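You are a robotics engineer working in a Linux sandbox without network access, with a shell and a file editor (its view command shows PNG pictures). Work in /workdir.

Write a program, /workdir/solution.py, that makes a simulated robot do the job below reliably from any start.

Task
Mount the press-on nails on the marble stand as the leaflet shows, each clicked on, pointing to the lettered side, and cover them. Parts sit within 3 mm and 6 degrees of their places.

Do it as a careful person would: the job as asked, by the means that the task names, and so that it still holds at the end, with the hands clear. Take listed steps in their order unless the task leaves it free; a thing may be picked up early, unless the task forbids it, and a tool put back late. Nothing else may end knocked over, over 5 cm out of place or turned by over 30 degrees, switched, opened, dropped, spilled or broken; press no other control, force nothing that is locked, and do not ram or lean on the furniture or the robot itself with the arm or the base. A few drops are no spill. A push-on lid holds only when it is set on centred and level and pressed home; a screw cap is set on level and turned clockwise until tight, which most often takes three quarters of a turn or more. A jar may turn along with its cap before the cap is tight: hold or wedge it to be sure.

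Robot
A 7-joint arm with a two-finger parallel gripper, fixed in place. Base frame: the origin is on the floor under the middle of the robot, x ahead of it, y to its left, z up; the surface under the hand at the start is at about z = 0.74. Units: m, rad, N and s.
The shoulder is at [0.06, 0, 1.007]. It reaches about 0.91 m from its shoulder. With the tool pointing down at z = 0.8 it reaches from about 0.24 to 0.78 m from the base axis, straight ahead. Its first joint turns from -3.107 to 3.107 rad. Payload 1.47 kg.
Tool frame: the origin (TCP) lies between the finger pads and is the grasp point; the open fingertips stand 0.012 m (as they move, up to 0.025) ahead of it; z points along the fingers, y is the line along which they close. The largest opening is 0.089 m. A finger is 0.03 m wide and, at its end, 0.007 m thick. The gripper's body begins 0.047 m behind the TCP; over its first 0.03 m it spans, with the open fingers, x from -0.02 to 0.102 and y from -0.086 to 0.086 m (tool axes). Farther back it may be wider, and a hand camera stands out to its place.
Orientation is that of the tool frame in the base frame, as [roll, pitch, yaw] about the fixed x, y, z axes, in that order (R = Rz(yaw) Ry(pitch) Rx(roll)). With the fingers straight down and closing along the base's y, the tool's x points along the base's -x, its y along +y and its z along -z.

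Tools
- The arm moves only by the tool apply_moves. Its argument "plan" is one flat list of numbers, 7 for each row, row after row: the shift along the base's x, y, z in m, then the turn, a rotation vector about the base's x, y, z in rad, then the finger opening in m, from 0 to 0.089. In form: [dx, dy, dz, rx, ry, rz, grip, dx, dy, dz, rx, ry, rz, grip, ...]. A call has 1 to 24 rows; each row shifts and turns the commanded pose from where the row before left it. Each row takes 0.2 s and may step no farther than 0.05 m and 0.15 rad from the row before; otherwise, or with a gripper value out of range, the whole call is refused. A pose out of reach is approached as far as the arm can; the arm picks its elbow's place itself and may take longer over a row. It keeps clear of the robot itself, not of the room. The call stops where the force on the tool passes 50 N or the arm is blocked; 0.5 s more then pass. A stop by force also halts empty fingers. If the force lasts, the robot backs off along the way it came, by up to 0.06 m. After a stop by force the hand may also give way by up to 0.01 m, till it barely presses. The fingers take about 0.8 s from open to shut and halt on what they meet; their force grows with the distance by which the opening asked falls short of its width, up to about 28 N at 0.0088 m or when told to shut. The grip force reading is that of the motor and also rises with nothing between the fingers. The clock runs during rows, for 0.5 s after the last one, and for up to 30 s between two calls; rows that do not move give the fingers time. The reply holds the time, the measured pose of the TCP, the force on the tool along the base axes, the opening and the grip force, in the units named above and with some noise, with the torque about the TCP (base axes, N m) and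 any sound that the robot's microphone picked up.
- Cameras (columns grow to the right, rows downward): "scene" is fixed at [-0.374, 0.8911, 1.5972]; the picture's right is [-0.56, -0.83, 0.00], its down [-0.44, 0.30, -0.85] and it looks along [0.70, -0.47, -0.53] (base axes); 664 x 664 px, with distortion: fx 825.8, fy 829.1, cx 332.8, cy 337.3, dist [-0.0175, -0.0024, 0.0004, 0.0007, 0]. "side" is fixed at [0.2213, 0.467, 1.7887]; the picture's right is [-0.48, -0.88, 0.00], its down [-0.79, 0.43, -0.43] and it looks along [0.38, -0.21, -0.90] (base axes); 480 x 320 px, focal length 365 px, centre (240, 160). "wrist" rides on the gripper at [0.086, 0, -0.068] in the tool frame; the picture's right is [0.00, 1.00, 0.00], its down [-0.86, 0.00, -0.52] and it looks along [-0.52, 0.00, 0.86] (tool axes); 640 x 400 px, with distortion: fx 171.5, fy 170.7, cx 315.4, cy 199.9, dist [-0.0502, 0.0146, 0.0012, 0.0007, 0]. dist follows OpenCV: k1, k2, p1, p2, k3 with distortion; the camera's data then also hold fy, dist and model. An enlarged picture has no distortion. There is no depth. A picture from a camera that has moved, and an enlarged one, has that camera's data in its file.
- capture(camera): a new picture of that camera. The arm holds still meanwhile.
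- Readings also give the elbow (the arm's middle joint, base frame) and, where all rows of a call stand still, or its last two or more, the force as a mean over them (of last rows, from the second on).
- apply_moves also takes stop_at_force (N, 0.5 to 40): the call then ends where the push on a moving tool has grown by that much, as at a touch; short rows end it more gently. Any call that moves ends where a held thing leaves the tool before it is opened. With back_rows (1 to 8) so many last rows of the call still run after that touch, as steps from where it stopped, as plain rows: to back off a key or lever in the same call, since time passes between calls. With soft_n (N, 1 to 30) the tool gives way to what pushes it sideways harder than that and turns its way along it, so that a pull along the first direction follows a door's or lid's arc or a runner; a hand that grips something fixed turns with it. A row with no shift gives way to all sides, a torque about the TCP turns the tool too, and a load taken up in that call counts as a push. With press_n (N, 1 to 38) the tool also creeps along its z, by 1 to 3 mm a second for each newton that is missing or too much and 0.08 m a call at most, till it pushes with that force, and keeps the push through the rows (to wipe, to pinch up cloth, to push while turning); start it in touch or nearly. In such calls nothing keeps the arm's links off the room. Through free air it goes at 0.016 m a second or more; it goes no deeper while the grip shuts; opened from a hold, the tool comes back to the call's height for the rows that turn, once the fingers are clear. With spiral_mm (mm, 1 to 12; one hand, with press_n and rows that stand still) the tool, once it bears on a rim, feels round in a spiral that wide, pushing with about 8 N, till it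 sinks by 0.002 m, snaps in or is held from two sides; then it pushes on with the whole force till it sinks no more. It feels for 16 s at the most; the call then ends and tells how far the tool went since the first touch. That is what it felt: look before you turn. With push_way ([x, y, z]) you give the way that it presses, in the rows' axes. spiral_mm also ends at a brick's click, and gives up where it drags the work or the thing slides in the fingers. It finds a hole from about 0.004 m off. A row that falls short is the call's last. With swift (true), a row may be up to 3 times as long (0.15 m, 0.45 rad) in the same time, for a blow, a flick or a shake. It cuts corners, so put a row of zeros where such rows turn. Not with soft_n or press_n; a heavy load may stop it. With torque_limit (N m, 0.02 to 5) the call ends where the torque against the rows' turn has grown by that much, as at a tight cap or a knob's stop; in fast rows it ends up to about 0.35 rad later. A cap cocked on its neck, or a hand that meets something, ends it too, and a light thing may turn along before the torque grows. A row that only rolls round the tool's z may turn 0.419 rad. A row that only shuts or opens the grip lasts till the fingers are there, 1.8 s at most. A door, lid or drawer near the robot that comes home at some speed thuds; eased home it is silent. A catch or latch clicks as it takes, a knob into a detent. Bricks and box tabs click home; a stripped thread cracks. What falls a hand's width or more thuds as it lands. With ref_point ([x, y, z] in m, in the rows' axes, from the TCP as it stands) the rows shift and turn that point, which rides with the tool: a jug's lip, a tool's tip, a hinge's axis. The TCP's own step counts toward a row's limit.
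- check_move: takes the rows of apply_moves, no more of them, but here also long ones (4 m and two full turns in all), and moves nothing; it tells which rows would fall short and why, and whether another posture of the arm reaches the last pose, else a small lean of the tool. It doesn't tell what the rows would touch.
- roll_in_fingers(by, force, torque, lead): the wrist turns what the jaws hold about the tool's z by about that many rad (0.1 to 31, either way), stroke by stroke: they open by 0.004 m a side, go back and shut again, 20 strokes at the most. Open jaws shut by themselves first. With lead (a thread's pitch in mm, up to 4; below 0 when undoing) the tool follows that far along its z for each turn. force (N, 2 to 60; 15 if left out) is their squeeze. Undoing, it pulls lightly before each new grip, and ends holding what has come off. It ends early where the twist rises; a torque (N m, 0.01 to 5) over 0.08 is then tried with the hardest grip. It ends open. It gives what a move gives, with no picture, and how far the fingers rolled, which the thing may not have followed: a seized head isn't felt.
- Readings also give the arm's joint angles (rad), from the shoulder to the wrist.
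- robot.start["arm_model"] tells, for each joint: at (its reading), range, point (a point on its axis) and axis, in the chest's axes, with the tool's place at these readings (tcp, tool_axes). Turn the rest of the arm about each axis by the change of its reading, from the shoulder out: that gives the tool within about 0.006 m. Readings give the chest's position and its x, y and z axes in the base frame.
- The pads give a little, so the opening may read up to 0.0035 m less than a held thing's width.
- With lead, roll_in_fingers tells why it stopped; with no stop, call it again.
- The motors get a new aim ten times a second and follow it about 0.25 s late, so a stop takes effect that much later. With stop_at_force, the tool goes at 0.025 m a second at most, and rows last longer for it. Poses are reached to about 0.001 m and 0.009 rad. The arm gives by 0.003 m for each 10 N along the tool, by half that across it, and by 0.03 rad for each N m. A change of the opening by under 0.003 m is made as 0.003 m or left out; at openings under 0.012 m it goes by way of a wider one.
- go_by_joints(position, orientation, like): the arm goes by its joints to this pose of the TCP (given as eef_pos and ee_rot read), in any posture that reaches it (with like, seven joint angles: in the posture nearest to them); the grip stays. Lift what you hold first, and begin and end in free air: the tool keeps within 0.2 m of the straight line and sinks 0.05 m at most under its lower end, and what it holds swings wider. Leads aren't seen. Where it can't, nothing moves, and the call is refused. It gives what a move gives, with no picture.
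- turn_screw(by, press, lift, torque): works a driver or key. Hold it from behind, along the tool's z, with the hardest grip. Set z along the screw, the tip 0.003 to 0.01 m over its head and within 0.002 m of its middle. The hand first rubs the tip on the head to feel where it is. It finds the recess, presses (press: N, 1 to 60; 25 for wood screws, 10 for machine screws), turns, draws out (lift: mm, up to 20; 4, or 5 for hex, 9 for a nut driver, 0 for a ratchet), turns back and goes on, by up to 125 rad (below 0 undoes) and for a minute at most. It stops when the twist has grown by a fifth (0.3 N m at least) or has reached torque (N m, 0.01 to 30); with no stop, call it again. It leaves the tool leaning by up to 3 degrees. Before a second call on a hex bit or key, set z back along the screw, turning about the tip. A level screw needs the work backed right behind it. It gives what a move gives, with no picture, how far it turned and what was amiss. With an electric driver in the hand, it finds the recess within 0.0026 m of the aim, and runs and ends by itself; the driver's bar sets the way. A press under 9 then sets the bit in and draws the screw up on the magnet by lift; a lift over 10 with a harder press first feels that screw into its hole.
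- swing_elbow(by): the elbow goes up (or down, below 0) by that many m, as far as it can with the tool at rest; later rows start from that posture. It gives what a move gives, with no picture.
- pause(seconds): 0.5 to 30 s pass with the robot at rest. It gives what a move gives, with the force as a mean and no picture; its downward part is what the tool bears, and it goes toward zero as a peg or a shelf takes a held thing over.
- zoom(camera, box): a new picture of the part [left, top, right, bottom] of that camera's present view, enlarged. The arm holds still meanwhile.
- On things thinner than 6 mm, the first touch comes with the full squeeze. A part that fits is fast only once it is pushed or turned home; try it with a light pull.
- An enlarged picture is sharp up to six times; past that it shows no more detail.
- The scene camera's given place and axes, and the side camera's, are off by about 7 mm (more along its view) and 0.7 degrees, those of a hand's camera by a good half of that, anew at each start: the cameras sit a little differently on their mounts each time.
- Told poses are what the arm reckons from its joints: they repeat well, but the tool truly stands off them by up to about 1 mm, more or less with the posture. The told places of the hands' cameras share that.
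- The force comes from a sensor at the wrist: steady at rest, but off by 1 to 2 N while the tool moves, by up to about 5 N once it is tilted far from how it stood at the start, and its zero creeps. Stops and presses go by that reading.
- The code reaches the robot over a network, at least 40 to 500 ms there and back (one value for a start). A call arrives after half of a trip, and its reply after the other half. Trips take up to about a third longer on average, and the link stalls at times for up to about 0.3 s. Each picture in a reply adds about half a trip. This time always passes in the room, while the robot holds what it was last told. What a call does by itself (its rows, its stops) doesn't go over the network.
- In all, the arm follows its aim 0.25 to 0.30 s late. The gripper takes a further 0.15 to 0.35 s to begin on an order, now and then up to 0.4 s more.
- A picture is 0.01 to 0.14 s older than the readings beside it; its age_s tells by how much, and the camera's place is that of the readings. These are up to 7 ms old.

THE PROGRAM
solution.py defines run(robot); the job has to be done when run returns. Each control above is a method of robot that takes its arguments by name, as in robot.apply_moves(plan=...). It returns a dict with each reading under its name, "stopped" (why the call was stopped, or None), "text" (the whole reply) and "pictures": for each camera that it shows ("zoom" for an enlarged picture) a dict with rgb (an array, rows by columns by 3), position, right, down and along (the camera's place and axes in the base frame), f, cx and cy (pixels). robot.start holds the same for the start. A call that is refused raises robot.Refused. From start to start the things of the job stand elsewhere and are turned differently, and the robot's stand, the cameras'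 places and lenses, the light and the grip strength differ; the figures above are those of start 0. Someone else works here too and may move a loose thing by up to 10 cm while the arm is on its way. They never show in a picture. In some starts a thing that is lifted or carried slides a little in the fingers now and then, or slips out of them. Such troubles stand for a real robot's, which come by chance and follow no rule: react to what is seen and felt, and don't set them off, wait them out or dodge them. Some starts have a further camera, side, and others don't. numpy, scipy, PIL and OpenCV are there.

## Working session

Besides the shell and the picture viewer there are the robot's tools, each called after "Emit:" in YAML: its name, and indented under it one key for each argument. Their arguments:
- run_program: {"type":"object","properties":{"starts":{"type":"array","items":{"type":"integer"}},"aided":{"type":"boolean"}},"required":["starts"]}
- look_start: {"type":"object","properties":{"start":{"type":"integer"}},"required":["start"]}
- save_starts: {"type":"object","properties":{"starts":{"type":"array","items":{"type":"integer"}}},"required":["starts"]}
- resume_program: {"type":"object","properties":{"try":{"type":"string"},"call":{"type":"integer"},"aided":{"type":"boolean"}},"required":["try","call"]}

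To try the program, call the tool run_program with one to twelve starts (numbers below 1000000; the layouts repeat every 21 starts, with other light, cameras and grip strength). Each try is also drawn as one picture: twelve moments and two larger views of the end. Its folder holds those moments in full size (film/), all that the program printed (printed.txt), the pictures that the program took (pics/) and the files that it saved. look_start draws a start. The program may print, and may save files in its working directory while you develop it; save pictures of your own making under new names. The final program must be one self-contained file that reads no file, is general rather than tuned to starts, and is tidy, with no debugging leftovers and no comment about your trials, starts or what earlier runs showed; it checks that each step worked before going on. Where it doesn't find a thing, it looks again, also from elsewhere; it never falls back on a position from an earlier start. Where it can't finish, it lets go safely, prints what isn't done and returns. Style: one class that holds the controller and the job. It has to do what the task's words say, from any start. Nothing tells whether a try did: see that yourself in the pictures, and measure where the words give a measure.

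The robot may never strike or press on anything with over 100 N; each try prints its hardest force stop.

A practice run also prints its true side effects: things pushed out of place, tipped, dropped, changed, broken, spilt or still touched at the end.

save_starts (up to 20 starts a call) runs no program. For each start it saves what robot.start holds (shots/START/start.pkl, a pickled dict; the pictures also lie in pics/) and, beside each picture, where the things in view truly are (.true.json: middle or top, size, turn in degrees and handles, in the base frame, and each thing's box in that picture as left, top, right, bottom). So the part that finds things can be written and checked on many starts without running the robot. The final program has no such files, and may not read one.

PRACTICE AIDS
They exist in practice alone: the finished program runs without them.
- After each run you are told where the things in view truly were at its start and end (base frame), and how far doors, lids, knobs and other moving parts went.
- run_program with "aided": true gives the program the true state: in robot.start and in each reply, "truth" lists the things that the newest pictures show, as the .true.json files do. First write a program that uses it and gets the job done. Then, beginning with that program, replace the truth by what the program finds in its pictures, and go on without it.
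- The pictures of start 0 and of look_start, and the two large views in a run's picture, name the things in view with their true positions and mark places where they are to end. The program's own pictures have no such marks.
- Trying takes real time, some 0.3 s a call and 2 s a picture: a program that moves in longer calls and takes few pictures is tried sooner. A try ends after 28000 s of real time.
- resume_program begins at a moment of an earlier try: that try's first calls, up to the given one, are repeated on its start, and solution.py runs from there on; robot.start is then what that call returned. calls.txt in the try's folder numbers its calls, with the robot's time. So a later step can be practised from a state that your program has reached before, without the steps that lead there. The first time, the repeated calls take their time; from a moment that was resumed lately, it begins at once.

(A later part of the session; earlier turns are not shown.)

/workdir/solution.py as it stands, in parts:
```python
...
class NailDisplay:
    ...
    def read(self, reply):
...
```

Emit:
run_program:
  starts: [20,1000,1001,1002,1003,1004,1005,1006,1008,1009,1010,1011]

```text
start 20: the program ran to its end; ended at 1862 s after 1369 calls; force stops 0; side effects: none; picture: runs/030_start20/film.png
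truly, at the start (base frame, m): marble nail stand middle [0.517, 0.147, 0.753], turned -85.0 degrees; nail tip holder middle [0.598, 0.634, 0.749], turned 162.0 degrees; nail tip holder middle [0.406, 0.489, 0.763], turned -102.0 degrees; nail tip holder middle [0.558, 0.461, 0.771], turned -97.0 degrees; nail tip holder middle [0.654, 0.494, 0.749], turned -85.0 degrees; nail tip holder middle [0.695, 0.53, 0.763], turned 71.0 degrees; clear dust cover middle [0.644, 0.168, 0.782], turned -91.0 degrees; red press-on nail middle [0.668, -0.257, 0.748], turned 136.0 degrees; pink press-on nail middle [0.579, -0.069, 0.754], turned 164.0 degrees; white press-on nail middle [0.675, -0.357, 0.748], turned -70.0 degrees; purple press-on nail middle [0.538, -0.145, 0.756], turned -90.0 degrees; blue press-on nail middle [0.533, -0.045, 0.754], turned -73.0 degrees; nail tip board middle [0.55, -0.145, 0.747], turned -90.0 degrees; nail display leaflet middle [0.829, 0.159, 0.873], turned -78.0 degrees
truly, at the end (base frame, m): marble nail stand middle [0.517, 0.147, 0.753], turned -85.0 degrees; nail tip holder middle [0.509, 0.235, 0.783], turned -26.0 degrees; nail tip holder middle [0.521, 0.104, 0.783], turned -72.0 degrees; nail tip holder middle [0.518, 0.147, 0.783], turned -94.0 degrees; nail tip holder middle [0.526, 0.06, 0.783], turned -28.0 degrees; nail tip holder middle [0.513, 0.191, 0.783], turned -107.0 degrees; clear dust cover middle [0.517, 0.147, 0.802], turned -85.0 degrees; red press-on nail middle [0.506, 0.234, 0.807], turned -82.0 degrees; pink press-on nail middle [0.511, 0.191, 0.807], turned -83.0 degrees; white press-on nail middle [0.515, 0.147, 0.807], turned -85.0 degrees; purple press-on nail middle [0.519, 0.104, 0.807], turned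 -85.0 degrees; blue press-on nail middle [0.523, 0.06, 0.807], turned -83.0 degrees; nail display leaflet middle [0.829, 0.159, 0.873], turned -78.0 degrees; nail tip board middle [0.55, -0.145, 0.747], turned -90.0 degrees; tip holder board middle [0.568, 0.459, 0.744], turned -97.0 degrees
truly, parts that move: noodle press thickness dial turns from 0 (shut) to 100 (open) degrees: 0 at the start, 0 to 0 on the way, 0 at the end
Setback: the holder slipped out of the fingers.
Setback: the red nail was not gripped well.
The nails are mounted and covered.

start 1000: the program ran to its end; ended at 1624 s after 1262 calls; force stops 0; side effects: none; picture: runs/030_start1000/film.png
truly, at the start (base frame, m): marble nail stand middle [0.52, 0.002, 0.753], turned -91.0 degrees; nail tip holder middle [0.691, 0.51, 0.763], turned 132.0 degrees; nail tip holder middle [0.654, 0.229, 0.763], turned 47.0 degrees; nail tip holder middle [0.53, 0.288, 0.771], turned -83.0 degrees; nail tip holder middle [0.56, 0.154, 0.771], turned 77.0 degrees; nail tip holder middle [0.625, 0.476, 0.763], turned 105.0 degrees; clear dust cover middle [0.623, 0.007, 0.782], turned -93.0 degrees; red press-on nail middle [0.724, -0.221, 0.748], turned 120.0 degrees; pink press-on nail middle [0.448, -0.085, 0.748], turned 38.0 degrees; white press-on nail middle [0.634, -0.375, 0.748], turned 56.0 degrees; purple press-on nail middle [0.538, -0.295, 0.756], turned -90.0 degrees; blue press-on nail middle [0.467, -0.252, 0.746], turned 77.0 degrees; nail tip board middle [0.55, -0.295, 0.747], turned -90.0 degrees; nail display leaflet middle [0.804, 0.042, 0.873], turned -96.0 degrees
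truly, at the end (base frame, m): marble nail stand middle [0.52, 0.002, 0.753], turned -91.0 degrees; nail tip holder middle [0.522, 0.09, 0.783], turned -111.0 degrees; nail tip holder middle [0.52, 0.003, 0.783], turned 15.0 degrees; nail tip holder middle [0.519, -0.041, 0.783], turned -132.0 degrees; nail tip holder middle [0.518, -0.086, 0.783], turned -13.0 degrees; nail tip holder middle [0.52, 0.046, 0.783], turned -67.0 degrees; clear dust cover middle [0.52, 0.002, 0.802], turned -92.0 degrees; red press-on nail middle [0.519, 0.09, 0.807], turned -91.0 degrees; pink press-on nail middle [0.518, 0.046, 0.807], turned -92.0 degrees; white press-on nail middle [0.518, 0.003, 0.807], turned -91.0 degrees; purple press-on nail middle [0.517, -0.041, 0.807], turned -91.0 degrees; blue press-on nail middle [0.516, -0.086, 0.807], turned -92.0 degrees; nail display leaflet middle [0.804, 0.042, 0.873], turned -96.0 degrees; tip holder board middle [0.54, 0.289, 0.744], turned -83.0 degrees; nail tip board middle [0.55, -0.295, 0.747], turned -90.0 degrees
Setback: the place for the pink nail is not as it should be.
The nails are mounted and covered.

start 1001: the program ran to its end; ended at 1669 s after 1081 calls; force stops 0; side effects: none; picture: runs/030_start1001/film.png
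truly, at the start (base frame, m): marble nail stand middle [0.521, 0.013, 0.753], turned -83.0 degrees; nail tip holder middle [0.575, 0.209, 0.771], turned 150.0 degrees; nail tip holder middle [0.357, 0.189, 0.763], turned -163.0 degrees; nail tip holder middle [0.54, 0.305, 0.771], turned -90.0 degrees; nail tip holder middle [0.614, 0.535, 0.763], turned -77.0 degrees; nail tip holder middle [0.634, 0.231, 0.763], turned -99.0 degrees; clear dust cover middle [0.644, -0.002, 0.782], turned -99.0 degrees; red press-on nail middle [0.74, -0.304, 0.748], turned -59.0 degrees; pink press-on nail middle [0.568, -0.337, 0.754], turned -73.0 degrees; white press-on nail middle [0.671, -0.289, 0.748], turned -79.0 degrees; purple press-on nail middle [0.538, -0.295, 0.756], turned -90.0 degrees; blue press-on nail middle [0.483, -0.184, 0.746], turned -74.0 degrees; nail tip board middle [0.55, -0.295, 0.747], turned -90.0 degrees; nail display leaflet middle [0.844, 0.035, 0.873], turned -78.0 degrees
truly, at the end (base frame, m): marble nail stand middle [0.521, 0.014, 0.753], turned -83.0 degrees; nail tip holder middle [0.526, -0.031, 0.783], turned 110.0 degrees; nail tip holder middle [0.531, -0.073, 0.783], turned 29.0 degrees; nail tip holder middle [0.521, 0.014, 0.783], turned -128.0 degrees; nail tip holder middle [0.51, 0.1, 0.783], turned -127.0 degrees; nail tip holder middle [0.515, 0.057, 0.783], turned -123.0 degrees; clear dust cover middle [0.521, 0.014, 0.802], turned -83.0 degrees; red press-on nail middle [0.508, 0.1, 0.807], turned -84.0 degrees; pink press-on nail middle [0.513, 0.057, 0.807], turned -80.0 degrees; white press-on nail middle [0.518, 0.014, 0.807], turned -84.0 degrees; purple press-on nail middle [0.523, -0.031, 0.807], turned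 -83.0 degrees; blue press-on nail middle [0.529, -0.074, 0.807], turned -83.0 degrees; nail display leaflet middle [0.844, 0.035, 0.873], turned -78.0 degrees; tip holder board middle [0.55, 0.305, 0.744], turned -90.0 degrees; nail tip board middle [0.55, -0.295, 0.747], turned -90.0 degrees
The nails are mounted and covered.

start 1002: the program ran to its end; ended at 1512 s after 1197 calls; force stops 0; side effects: none; picture: runs/030_start1002/film.png
truly, at the start (base frame, m): marble nail stand middle [0.54, 0.019, 0.753], turned -91.0 degrees; nail tip holder middle [0.38, 0.286, 0.763], turned -110.0 degrees; nail tip holder middle [0.679, 0.194, 0.763], turned -123.0 degrees; nail tip holder middle [0.561, 0.303, 0.771], turned -89.0 degrees; nail tip holder middle [0.661, 0.434, 0.763], turned -147.0 degrees; nail tip holder middle [0.545, 0.39, 0.771], turned 88.0 degrees; clear dust cover middle [0.642, 0.01, 0.782], turned -99.0 degrees; red press-on nail middle [0.663, -0.531, 0.748], turned -89.0 degrees; pink press-on nail middle [0.616, -0.207, 0.748], turned 28.0 degrees; white press-on nail middle [0.701, -0.284, 0.748], turned -82.0 degrees; purple press-on nail middle [0.538, -0.295, 0.756], turned -90.0 degrees; blue press-on nail middle [0.551, -0.141, 0.747], turned 122.0 degrees; nail tip board middle [0.55, -0.295, 0.747], turned -90.0 degrees
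truly, at the end (base frame, m): marble nail stand middle [0.54, 0.019, 0.753], turned -91.0 degrees; nail tip holder middle [0.538, -0.069, 0.783], turned 176.0 degrees; nail tip holder middle [0.541, 0.063, 0.783], turned -153.0 degrees; nail tip holder middle [0.54, -0.026, 0.783], turned -134.0 degrees; nail tip holder middle [0.541, 0.106, 0.783], turned 24.0 degrees; nail tip holder middle [0.539, 0.018, 0.783], turned 42.0 degrees; clear dust cover middle [0.54, 0.018, 0.802], turned -91.0 degrees; red press-on nail middle [0.538, 0.106, 0.807], turned -90.0 degrees; pink press-on nail middle [0.538, 0.063, 0.807], turned -90.0 degrees; white press-on nail middle [0.537, 0.018, 0.807], turned -91.0 degrees; purple press-on nail middle [0.537, -0.026, 0.807], turned -91.0 degrees; blue press-on nail middle [0.536, -0.069, 0.807], turned -90.0 degrees; nail display leaflet middle [0.835, 0.006, 0.873], turned -99.0 degrees; tip holder board middle [0.571, 0.303, 0.744], turned -89.0 degrees; nail tip board middle [0.55, -0.295, 0.747], turned -90.0 degrees
truly, parts that move: noodle press thickness dial turns from 0 (shut) to 100 (open) degrees: 0 at the start, 0 to 0 on the way, 0 at the end
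Setback: the blue nail slipped out of the fingers.
The nails are mounted and covered.

start 1003: the program ran to its end; ended at 1344 s after 1127 calls; force stops 0; side effects: none; picture: runs/030_start1003/film.png
truly, at the start (base frame, m): marble nail stand middle [0.544, 0.009, 0.753], turned -89.0 degrees; nail tip holder middle [0.485, 0.174, 0.763], turned -84.0 degrees; nail tip holder middle [0.711, 0.286, 0.763], turned 73.0 degrees; nail tip holder middle [0.563, 0.309, 0.771], turned -91.0 degrees; nail tip holder middle [0.374, 0.35, 0.763], turned -20.0 degrees; nail tip holder middle [0.676, 0.236, 0.763], turned -85.0 degrees; clear dust cover middle [0.654, 0.007, 0.782], turned -95.0 degrees; red press-on nail middle [0.66, -0.3, 0.748], turned -105.0 degrees; pink press-on nail middle [0.45, 0.048, 0.748], turned 117.0 degrees; white press-on nail middle [0.752, -0.288, 0.748], turned 159.0 degrees; purple press-on nail middle [0.538, -0.295, 0.756], turned -90.0 degrees; blue press-on nail middle [0.384, -0.06, 0.746], turned 158.0 degrees; nail tip board middle [0.55, -0.295, 0.747], turned -90.0 degrees; nail display leaflet middle [0.84, -0.028, 0.873], turned -96.0 degrees
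truly, at the end (base frame, m): marble nail stand middle [0.544, 0.009, 0.753], turned -89.0 degrees; nail tip holder middle [0.546, -0.08, 0.783], turned -69.0 degrees; nail tip holder middle [0.542, 0.097, 0.783], turned 32.0 degrees; nail tip holder middle [0.544, 0.009, 0.783], turned -139.0 degrees; nail tip holder middle [0.545, -0.035, 0.783], turned -76.0 degrees; nail tip holder middle [0.542, 0.053, 0.783], turned -114.0 degrees; clear dust cover middle [0.545, 0.009, 0.802], turned -89.0 degrees; red press-on nail middle [0.539, 0.097, 0.807], turned -89.0 degrees; pink press-on nail middle [0.54, 0.053, 0.807], turned -89.0 degrees; white press-on nail middle [0.541, 0.009, 0.807], turned -89.0 degrees; purple press-on nail middle [0.543, -0.035, 0.807], turned -89.0 degrees; blue press-on nail middle [0.544, -0.08, 0.807], turned -88.0 degrees; nail display leaflet middle [0.84, -0.028, 0.873], turned -96.0 degrees; tip holder board middle [0.573, 0.309, 0.744], turned -91.0 degrees; nail tip board middle [0.55, -0.295, 0.747], turned -90.0 degrees
Setback: not found: red.
The nails are mounted and covered.

start 1004: the program ran to its end; ended at 1568 s after 1202 calls; force stops 0; side effects: none; picture: runs/030_start1004/film.png
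truly, at the start (base frame, m): marble nail stand middle [0.551, 0.149, 0.753], turned -92.0 degrees; nail tip holder middle [0.472, 0.345, 0.763], turned -106.0 degrees; nail tip holder middle [0.732, 0.455, 0.763], turned 103.0 degrees; nail tip holder middle [0.54, 0.455, 0.771], turned -90.0 degrees; nail tip holder middle [0.409, 0.483, 0.763], turned -165.0 degrees; nail tip holder middle [0.636, 0.381, 0.749], turned -77.0 degrees; clear dust cover middle [0.652, 0.155, 0.782], turned -91.0 degrees; red press-on nail middle [0.644, -0.206, 0.748], turned 169.0 degrees; pink press-on nail middle [0.454, 0.143, 0.748], turned -31.0 degrees; white press-on nail middle [0.645, -0.291, 0.748], turned 102.0 degrees; purple press-on nail middle [0.538, -0.145, 0.756], turned -90.0 degrees; blue press-on nail middle [0.611, -0.109, 0.75], turned 5.0 degrees; tip holder board middle [0.55, 0.455, 0.744], turned -90.0 degrees
truly, at the end (base frame, m): marble nail stand middle [0.551, 0.149, 0.753], turned -92.0 degrees; nail tip holder middle [0.548, 0.062, 0.783], turned -5.0 degrees; nail tip holder middle [0.553, 0.193, 0.783], turned -103.0 degrees; nail tip holder middle [0.551, 0.15, 0.783], turned -93.0 degrees; nail tip holder middle [0.55, 0.106, 0.783], turned -150.0 degrees; nail tip holder middle [0.556, 0.238, 0.783], turned 144.0 degrees; clear dust cover middle [0.552, 0.15, 0.802], turned -93.0 degrees; red press-on nail middle [0.553, 0.238, 0.807], turned -93.0 degrees; pink press-on nail middle [0.551, 0.193, 0.807], turned -90.0 degrees; white press-on nail middle [0.548, 0.15, 0.807], turned -92.0 degrees; purple press-on nail middle [0.547, 0.106, 0.807], turned -93.0 degrees; blue press-on nail middle [0.546, 0.062, 0.807], turned -91.0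 degrees; nail display leaflet middle [0.832, 0.118, 0.873], turned -84.0 degrees; nail tip board middle [0.55, -0.145, 0.747], turned -90.0 degrees; tip holder board middle [0.55, 0.455, 0.744], turned -90.0 degrees
truly, parts that move: noodle press thickness dial turns from 0 (shut) to 100 (open) degrees: 0 at the start, 0 to 0 on the way, 0 at the end
The nails are mounted and covered.

start 1005: the program ran to its end; ended at 1519 s after 1238 calls; force stops 0; side effects: none; picture: runs/030_start1005/film.png
truly, at the start (base frame, m): marble nail stand middle [0.531, 0.158, 0.753], turned -96.0 degrees; nail tip holder middle [0.686, 0.348, 0.763], turned 65.0 degrees; nail tip holder middle [0.774, 0.434, 0.763], turned 150.0 degrees; nail tip holder middle [0.535, 0.455, 0.771], turned -88.0 degrees; nail tip holder middle [0.433, 0.477, 0.763], turned -10.0 degrees; nail tip holder middle [0.574, 0.374, 0.771], turned -13.0 degrees; clear dust cover middle [0.657, 0.162, 0.782], turned -99.0 degrees; red press-on nail middle [0.653, -0.01, 0.748], turned -161.0 degrees; pink press-on nail middle [0.372, 0.047, 0.748], turned -173.0 degrees; white press-on nail middle [0.716, -0.231, 0.748], turned -84.0 degrees; purple press-on nail middle [0.538, -0.145, 0.756], turned -90.0 degrees; blue press-on nail middle [0.427, 0.143, 0.746], turned -12.0 degrees; nail tip board middle [0.55, -0.145, 0.747], turned -90.0 degrees
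truly, at the end (base frame, m): marble nail stand middle [0.531, 0.158, 0.753], turned -96.0 degrees; nail tip holder middle [0.536, 0.202, 0.783], turned 75.0 degrees; nail tip holder middle [0.539, 0.246, 0.783], turned 105.0 degrees; nail tip holder middle [0.531, 0.159, 0.783], turned -126.0 degrees; nail tip holder middle [0.523, 0.071, 0.783], turned 106.0 degrees; nail tip holder middle [0.527, 0.114, 0.783], turned 5.0 degrees; clear dust cover middle [0.532, 0.158, 0.802], turned -96.0 degrees; red press-on nail middle [0.537, 0.246, 0.807], turned -96.0 degrees; pink press-on nail middle [0.534, 0.202, 0.807], turned -95.0 degrees; white press-on nail middle [0.528, 0.159, 0.807], turned -95.0 degrees; purple press-on nail middle [0.525, 0.114, 0.807], turned -96.0 degrees; blue press-on nail middle [0.521, 0.071, 0.807], turned -96.0 degrees; nail display leaflet middle [0.826, 0.151, 0.873], turned -93.0 degrees; tip holder board middle [0.545, 0.455, 0.744], turned -88.0 degrees; nail tip board middle [0.55, -0.145, 0.747], turned -90.0 degrees
truly, parts that move: noodle press thickness dial turns from 0 (shut) to 100 (open) degrees: 0 at the start, 0 to 0 on the way, 0 at the end
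Setback: the purple nail slipped out of the fingers.
Setback: the purple nail slipped out of the fingers.
The nails are mounted and covered.

start 1006: the program ran to its end; ended at 1460 s after 1143 calls; force stops 0; side effects: none; picture: runs/030_start1006/film.png
truly, at the start (base frame, m): marble nail stand middle [0.53, -0.047, 0.753], turned -87.0 degrees; nail tip holder middle [0.687, 0.265, 0.763], turned -22.0 degrees; nail tip holder middle [0.648, 0.186, 0.763], turned -117.0 degrees; nail tip holder middle [0.54, 0.255, 0.771], turned -90.0 degrees; nail tip holder middle [0.591, 0.366, 0.771], turned -96.0 degrees; nail tip holder middle [0.361, 0.181, 0.763], turned -12.0 degrees; clear dust cover middle [0.651, -0.054, 0.782], turned -84.0 degrees; red press-on nail middle [0.774, -0.328, 0.748], turned 104.0 degrees; pink press-on nail middle [0.594, -0.329, 0.754], turned 79.0 degrees; white press-on nail middle [0.687, -0.29, 0.748], turned 179.0 degrees; purple press-on nail middle [0.538, -0.345, 0.756], turned -90.0 degrees; blue press-on nail middle [0.429, -0.094, 0.746], turned 84.0 degrees; nail tip board middle [0.55, -0.345, 0.747], turned -90.0 degrees; nail display leaflet middle [0.836, -0.018, 0.873], turned -81.0 degrees
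truly, at the end (base frame, m): marble nail stand middle [0.53, -0.047, 0.753], turned -87.0 degrees; nail tip holder middle [0.526, 0.04, 0.783], turned -64.0 degrees; nail tip holder middle [0.531, -0.047, 0.783], turned -163.0 degrees; nail tip holder middle [0.533, -0.091, 0.783], turned -135.0 degrees; nail tip holder middle [0.529, -0.004, 0.783], turned -153.0 degrees; nail tip holder middle [0.534, -0.136, 0.783], turned -39.0 degrees; clear dust cover middle [0.531, -0.048, 0.802], turned -87.0 degrees; red press-on nail middle [0.523, 0.04, 0.807], turned -87.0 degrees; pink press-on nail middle [0.526, -0.004, 0.807], turned -86.0 degrees; white press-on nail middle [0.528, -0.047, 0.807], turned -87.0 degrees; purple press-on nail middle [0.53, -0.091, 0.807], turned -87.0 degrees; blue press-on nail middle [0.532, -0.136, 0.807], turned -85.0 degrees; nail display leaflet middle [0.836, -0.018, 0.873], turned -81.0 degrees; nail tip board middle [0.55, -0.345, 0.747], turned -90.0 degrees; tip holder board middle [0.55, 0.255, 0.744], turned -90.0 degrees
truly, parts that move: noodle press thickness dial turns from 0 (shut) to 100 (open) degrees: 0 at the start, 0 to 0 on the way, 0 at the end
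Setback: the red nail does not go in.
The nails are mounted and covered.

start 1008: the program ran to its end; ended at 1346 s after 1029 calls; force stops 0; side effects: none; picture: runs/030_start1008/film.png
truly, at the start (base frame, m): marble nail stand middle [0.512, 0.156, 0.753], turned -86.0 degrees; nail tip holder middle [0.464, 0.522, 0.749], turned 89.0 degrees; nail tip holder middle [0.477, 0.578, 0.763], turned 12.0 degrees; nail tip holder middle [0.54, 0.455, 0.771], turned -90.0 degrees; nail tip holder middle [0.596, 0.674, 0.763], turned -117.0 degrees; nail tip holder middle [0.471, 0.437, 0.749], turned -94.0 degrees; clear dust cover middle [0.628, 0.17, 0.782], turned -95.0 degrees; red press-on nail middle [0.583, -0.226, 0.756], turned -26.0 degrees; pink press-on nail middle [0.587, -0.152, 0.754], turned -87.0 degrees; white press-on nail middle [0.716, -0.173, 0.748], turned -109.0 degrees; purple press-on nail middle [0.538, -0.145, 0.756], turned -90.0 degrees; blue press-on nail middle [0.428, -0.076, 0.746], turned 125.0 degrees; tip holder board middle [0.55, 0.455, 0.744], turned -90.0 degrees
truly, at the end (base frame, m): marble nail stand middle [0.512, 0.156, 0.753], turned -86.0 degrees; nail tip holder middle [0.505, 0.244, 0.783], turned 173.0 degrees; nail tip holder middle [0.516, 0.113, 0.783], turned 2.0 degrees; nail tip holder middle [0.52, 0.068, 0.783], turned -71.0 degrees; nail tip holder middle [0.512, 0.155, 0.783], turned 5.0 degrees; nail tip holder middle [0.509, 0.199, 0.783], turned -74.0 degrees; clear dust cover middle [0.512, 0.156, 0.802], turned -86.0 degrees; red press-on nail middle [0.502, 0.244, 0.807], turned -85.0 degrees; pink press-on nail middle [0.507, 0.199, 0.807], turned -86.0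 degrees; white press-on nail middle [0.51, 0.155, 0.807], turned -86.0 degrees; purple press-on nail middle [0.514, 0.112, 0.807], turned -86.0 degrees; blue press-on nail middle [0.518, 0.068, 0.807], turned -87.0 degrees; nail display leaflet middle [0.817, 0.191, 0.873], turned -83.0 degrees; tip holder board middle [0.55, 0.455, 0.744], turned -90.0 degrees; nail tip board middle [0.55, -0.145, 0.747], turned -90.0 degrees
The nails are mounted and covered.

start 1009: the program ran to its end; ended at 1583 s after 1198 calls; force stops 0; side effects: none; picture: runs/030_start1009/film.png
truly, at the start (base frame, m): marble nail stand middle [0.552, 0.1, 0.753], turned -89.0 degrees; nail tip holder middle [0.46, 0.28, 0.763], turned 23.0 degrees; nail tip holder middle [0.483, 0.502, 0.749], turned -91.0 degrees; nail tip holder middle [0.553, 0.385, 0.771], turned -94.0 degrees; nail tip holder middle [0.732, 0.351, 0.763], turned -154.0 degrees; nail tip holder middle [0.477, 0.375, 0.749], turned -83.0 degrees; clear dust cover middle [0.64, 0.105, 0.782], turned -90.0 degrees; red press-on nail middle [0.599, -0.331, 0.756], turned -73.0 degrees; pink press-on nail middle [0.441, 0.094, 0.748], turned 116.0 degrees; white press-on nail middle [0.608, -0.277, 0.756], turned 176.0 degrees; purple press-on nail middle [0.554, -0.215, 0.756], turned -91.0 degrees; blue press-on nail middle [0.585, -0.176, 0.754], turned 13.0 degrees; nail tip board middle [0.566, -0.215, 0.747], turned -91.0 degrees
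truly, at the end (base frame, m): marble nail stand middle [0.552, 0.1, 0.753], turned -89.0 degrees; nail tip holder middle [0.554, 0.013, 0.783], turned -140.0 degrees; nail tip holder middle [0.549, 0.188, 0.783], turned -105.0 degrees; nail tip holder middle [0.553, 0.056, 0.783], turned -138.0 degrees; nail tip holder middle [0.551, 0.1, 0.783], turned -33.0 degrees; nail tip holder middle [0.551, 0.144, 0.783], turned -140.0 degrees; clear dust cover middle [0.552, 0.101, 0.802], turned -89.0 degrees; red press-on nail middle [0.547, 0.188, 0.807], turned -89.0 degrees; pink press-on nail middle [0.548, 0.144, 0.807], turned -85.0 degrees; white press-on nail middle [0.549, 0.1, 0.807], turned -89.0 degrees; purple press-on nail middle [0.551, 0.056, 0.807], turned -88.0 degrees; blue press-on nail middle [0.552, 0.013, 0.807], turned -87.0 degrees; nail display leaflet middle [0.838, 0.092, 0.873], turned -97.0 degrees; tip holder board middle [0.563, 0.384, 0.744], turned -94.0 degrees; nail tip board middle [0.566, -0.215, 0.747], turned -91.0 degrees
truly, parts that move: noodle press thickness dial turns from 0 (shut) to 100 (open) degrees: 0 at the start, 0 to 0 on the way, 0 at the end
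Setback: the holder slipped out of the fingers.
Setback: the pink nail slipped out of the fingers.
The nails are mounted and covered.

start 1010: the program ran to its end; ended at 1547 s after 1225 calls; force stops 0; side effects: none; picture: runs/030_start1010/film.png
truly, at the start (base frame, m): marble nail stand middle [0.535, -0.011, 0.753], turned -86.0 degrees; nail tip holder middle [0.543, 0.24, 0.771], turned 101.0 degrees; nail tip holder middle [0.653, 0.208, 0.763], turned 3.0 degrees; nail tip holder middle [0.519, 0.283, 0.771], turned -90.0 degrees; nail tip holder middle [0.745, 0.258, 0.763], turned 96.0 degrees; nail tip holder middle [0.62, 0.435, 0.763], turned -67.0 degrees; clear dust cover middle [0.642, -0.001, 0.782], turned -92.0 degrees; red press-on nail middle [0.767, -0.256, 0.748], turned 135.0 degrees; pink press-on nail middle [0.454, -0.118, 0.748], turned -8.0 degrees; white press-on nail middle [0.576, -0.413, 0.756], turned -144.0 degrees; purple press-on nail middle [0.545, -0.295, 0.756], turned -92.0 degrees; blue press-on nail middle [0.533, -0.227, 0.754], turned -140.0 degrees; tip holder board middle [0.529, 0.283, 0.744], turned -90.0 degrees
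truly, at the end (base frame, m): marble nail stand middle [0.535, -0.011, 0.753], turned -86.0 degrees; nail tip holder middle [0.539, -0.055, 0.783], turned 16.0 degrees; nail tip holder middle [0.532, 0.033, 0.783], turned -37.0 degrees; nail tip holder middle [0.528, 0.076, 0.783], turned 79.0 degrees; nail tip holder middle [0.535, -0.011, 0.783], turned 159.0 degrees; nail tip holder middle [0.542, -0.099, 0.783], turned -64.0 degrees; clear dust cover middle [0.535, -0.012, 0.802], turned -86.0 degrees; red press-on nail middle [0.526, 0.076, 0.807], turned -85.0 degrees; pink press-on nail middle [0.53, 0.033, 0.807], turned -88.0 degrees; white press-on nail middle [0.532, -0.012, 0.807], turned -86.0 degrees; purple press-on nail middle [0.537, -0.055, 0.807], turned -86.0 degrees; blue press-on nail middle [0.54, -0.099, 0.807], turned -87.0 degrees; nail display leaflet middle [0.813, 0.002, 0.873], turned -82.0 degrees; nail tip board middle [0.558, -0.296, 0.747], turned -92.0 degrees; tip holder board middle [0.529, 0.283, 0.744], turned -90.0 degrees
truly, parts that move: noodle press thickness dial turns from 0 (shut) to 100 (open) degrees: 0 at the start, 0 to 0 on the way, 0 at the end
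Setback: the holder slipped out of the fingers.
Setback: the holder slipped out of the fingers.
The nails are mounted and covered.

start 1011: the program ran to its end; ended at 1535 s after 1174 calls; force stops 0; side effects: none; picture: runs/030_start1011/film.png
truly, at the start (base frame, m): marble nail stand middle [0.517, 0.16, 0.753], turned -100.0 degrees; nail tip holder middle [0.481, 0.571, 0.749], turned 86.0 degrees; nail tip holder middle [0.592, 0.589, 0.771], turned 154.0 degrees; nail tip holder middle [0.563, 0.484, 0.771], turned -84.0 degrees; nail tip holder middle [0.761, 0.409, 0.763], turned -118.0 degrees; nail tip holder middle [0.411, 0.475, 0.763], turned -38.0 degrees; clear dust cover middle [0.656, 0.149, 0.782], turned -104.0 degrees; red press-on nail middle [0.589, -0.226, 0.756], turned 17.0 degrees; pink press-on nail middle [0.61, -0.009, 0.746], turned 56.0 degrees; white press-on nail middle [0.65, -0.362, 0.748], turned 54.0 degrees; purple press-on nail middle [0.538, -0.145, 0.756], turned -90.0 degrees; blue press-on nail middle [0.416, 0.014, 0.746], turned 0.0 degrees; tip holder board middle [0.573, 0.485, 0.744], turned -84.0 degrees
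truly, at the end (base frame, m): marble nail stand middle [0.517, 0.16, 0.753], turned -100.0 degrees; nail tip holder middle [0.533, 0.248, 0.783], turned -156.0 degrees; nail tip holder middle [0.517, 0.161, 0.783], turned -121.0 degrees; nail tip holder middle [0.51, 0.116, 0.783], turned -77.0 degrees; nail tip holder middle [0.525, 0.203, 0.783], turned 39.0 degrees; nail tip holder middle [0.503, 0.073, 0.783], turned 59.0 degrees; clear dust cover middle [0.518, 0.161, 0.802], turned -100.0 degrees; red press-on nail middle [0.53, 0.248, 0.807], turned -100.0 degrees; pink press-on nail middle [0.523, 0.204, 0.807], turned -97.0 degrees; white press-on nail middle [0.515, 0.161, 0.807], turned -100.0 degrees; purple press-on nail middle [0.508, 0.117, 0.807], turned -100.0 degrees; blue press-on nail middle [0.501, 0.074, 0.807], turned -98.0 degrees; nail display leaflet middle [0.835, 0.156, 0.873], turned -92.0 degrees; nail tip board middle [0.55, -0.145, 0.747], turned -90.0 degrees; tip holder board middle [0.573, 0.485, 0.744], turned -84.0 degrees
truly, parts that move: noodle press thickness dial turns from 0 (shut) to 100 (open) degrees: 0 at the start, 0 to 0 on the way, 0 at the end
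The nails are mounted and covered.
```

View /workdir/runs/030_start20/film.png

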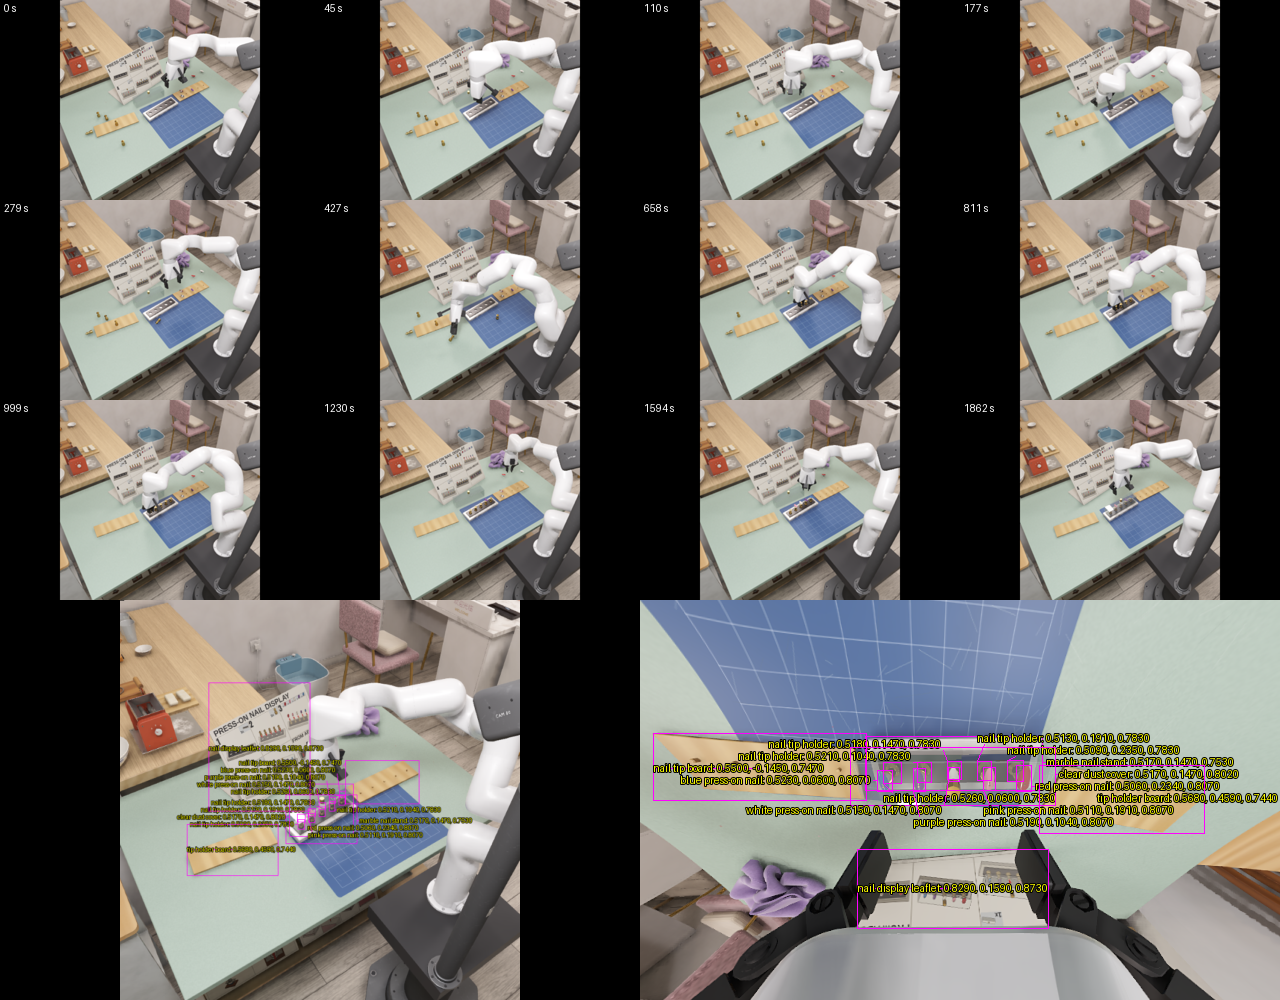

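```bash
cd /workdir && cmp solution.py final_v9.py && echo same && ls runs/030_start20 runs/030_start20/film | head -40; ls runs/030_start20/pics | tail -4; grep -n "#" solution.py | cut -c1-130
```

```text
same
runs/030_start20:
calls.txt
film
film.png
pics
printed.txt
solution.py

runs/030_start20/film:
00_0s.png
01_45s.png
02_110s.png
03_177s.png
04_279s.png
05_427s.png
06_658s.png
07_811s.png
08_999s.png
09_1230s.png
10_1594s.png
11_1862s.png
978_zoom.json
978_zoom.png
996_zoom.json
996_zoom.png
21:# Nails in the leaflet's order, thumb to little finger: length and width.
23:# Cross-sections of a shell: place along it, half width, arch (as shares) and ridge height.
27:# Turned shapes as convex pieces of (radius, height).
37:# Roll and pitch, in degrees, at which things come to rest on the flat, and at which they may lean on something.
46:# Heights on the stand, in mm: of the foot of a seated thing, and of the rim that stops it when it is off centre.
48:# How far beside its seat a thing bears flat on that rim, along and across the stand.
51:# How far the joints give (rad / N m), and the hand itself along and about its axes (m / N, rad / N m).
54:# How far a told pose of the camera is off from one posture to the next.
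58:# The elbow angle past which the arm gets in its own way.
60:# Room between each open pad and a part, with its cost, and the leans that the hand may take.
63:# Colours as log(red / green) and log(blue / green), with the table top as the white balance's reference.
69:# How things show in a picture: colours, thinnest stripe (mm), least and most area (square mm), height (mm).
73:# Bearings, in degrees, of the far and the near pictures of a survey; repeated surveys take the two sets in turn.
243:    # ---- Kinematics and clearance
405:    # ---- Motion
554:    # ---- Pictures
653:    # ---- Colours
743:    # ---- Outlines
956:    # ---- The lie of the table
1037:    # ---- Choosing a grasp
1190:    # ---- Finding the things
1405:    # ---- Handling
1526:    # ---- Mounting
1769:    # ---- The job
```

```bash
cd /workdir && cmp solution.py final_v9.py && echo same && python3 -c "import ast;ast.parse(open('solution.py').read());print('parses')" && ls -d runs/030* && for d in runs/030_*; do echo "== $d"; tail -n 25 $d/printed.txt | cut -c1-200; done
```

```text
same
parses
runs/030_start1000
runs/030_start1001
runs/030_start1002
runs/030_start1003
runs/030_start1004
runs/030_start1005
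runs/030_start1006
runs/030_start1008
runs/030_start1009
runs/030_start1010
runs/030_start1011
runs/030_start20
== runs/030_start1000
Setback: the place for the pink nail is not as it should be.
The nails are mounted and covered.
== runs/030_start1001
The nails are mounted and covered.
== runs/030_start1002
Setback: the blue nail slipped out of the fingers.
The nails are mounted and covered.
== runs/030_start1003
Setback: not found: red.
The nails are mounted and covered.
== runs/030_start1004
The nails are mounted and covered.
== runs/030_start1005
Setback: the purple nail slipped out of the fingers.
Setback: the purple nail slipped out of the fingers.
The nails are mounted and covered.
== runs/030_start1006
Setback: the red nail does not go in.
The nails are mounted and covered.
== runs/030_start1008
The nails are mounted and covered.
== runs/030_start1009
Setback: the holder slipped out of the fingers.
Setback: the pink nail slipped out of the fingers.
The nails are mounted and covered.
== runs/030_start1010
Setback: the holder slipped out of the fingers.
Setback: the holder slipped out of the fingers.
The nails are mounted and covered.
== runs/030_start1011
The nails are mounted and covered.
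== runs/030_start20
Setback: the holder slipped out of the fingers.
Setback: the red nail was not gripped well.
The nails are mounted and covered.
```

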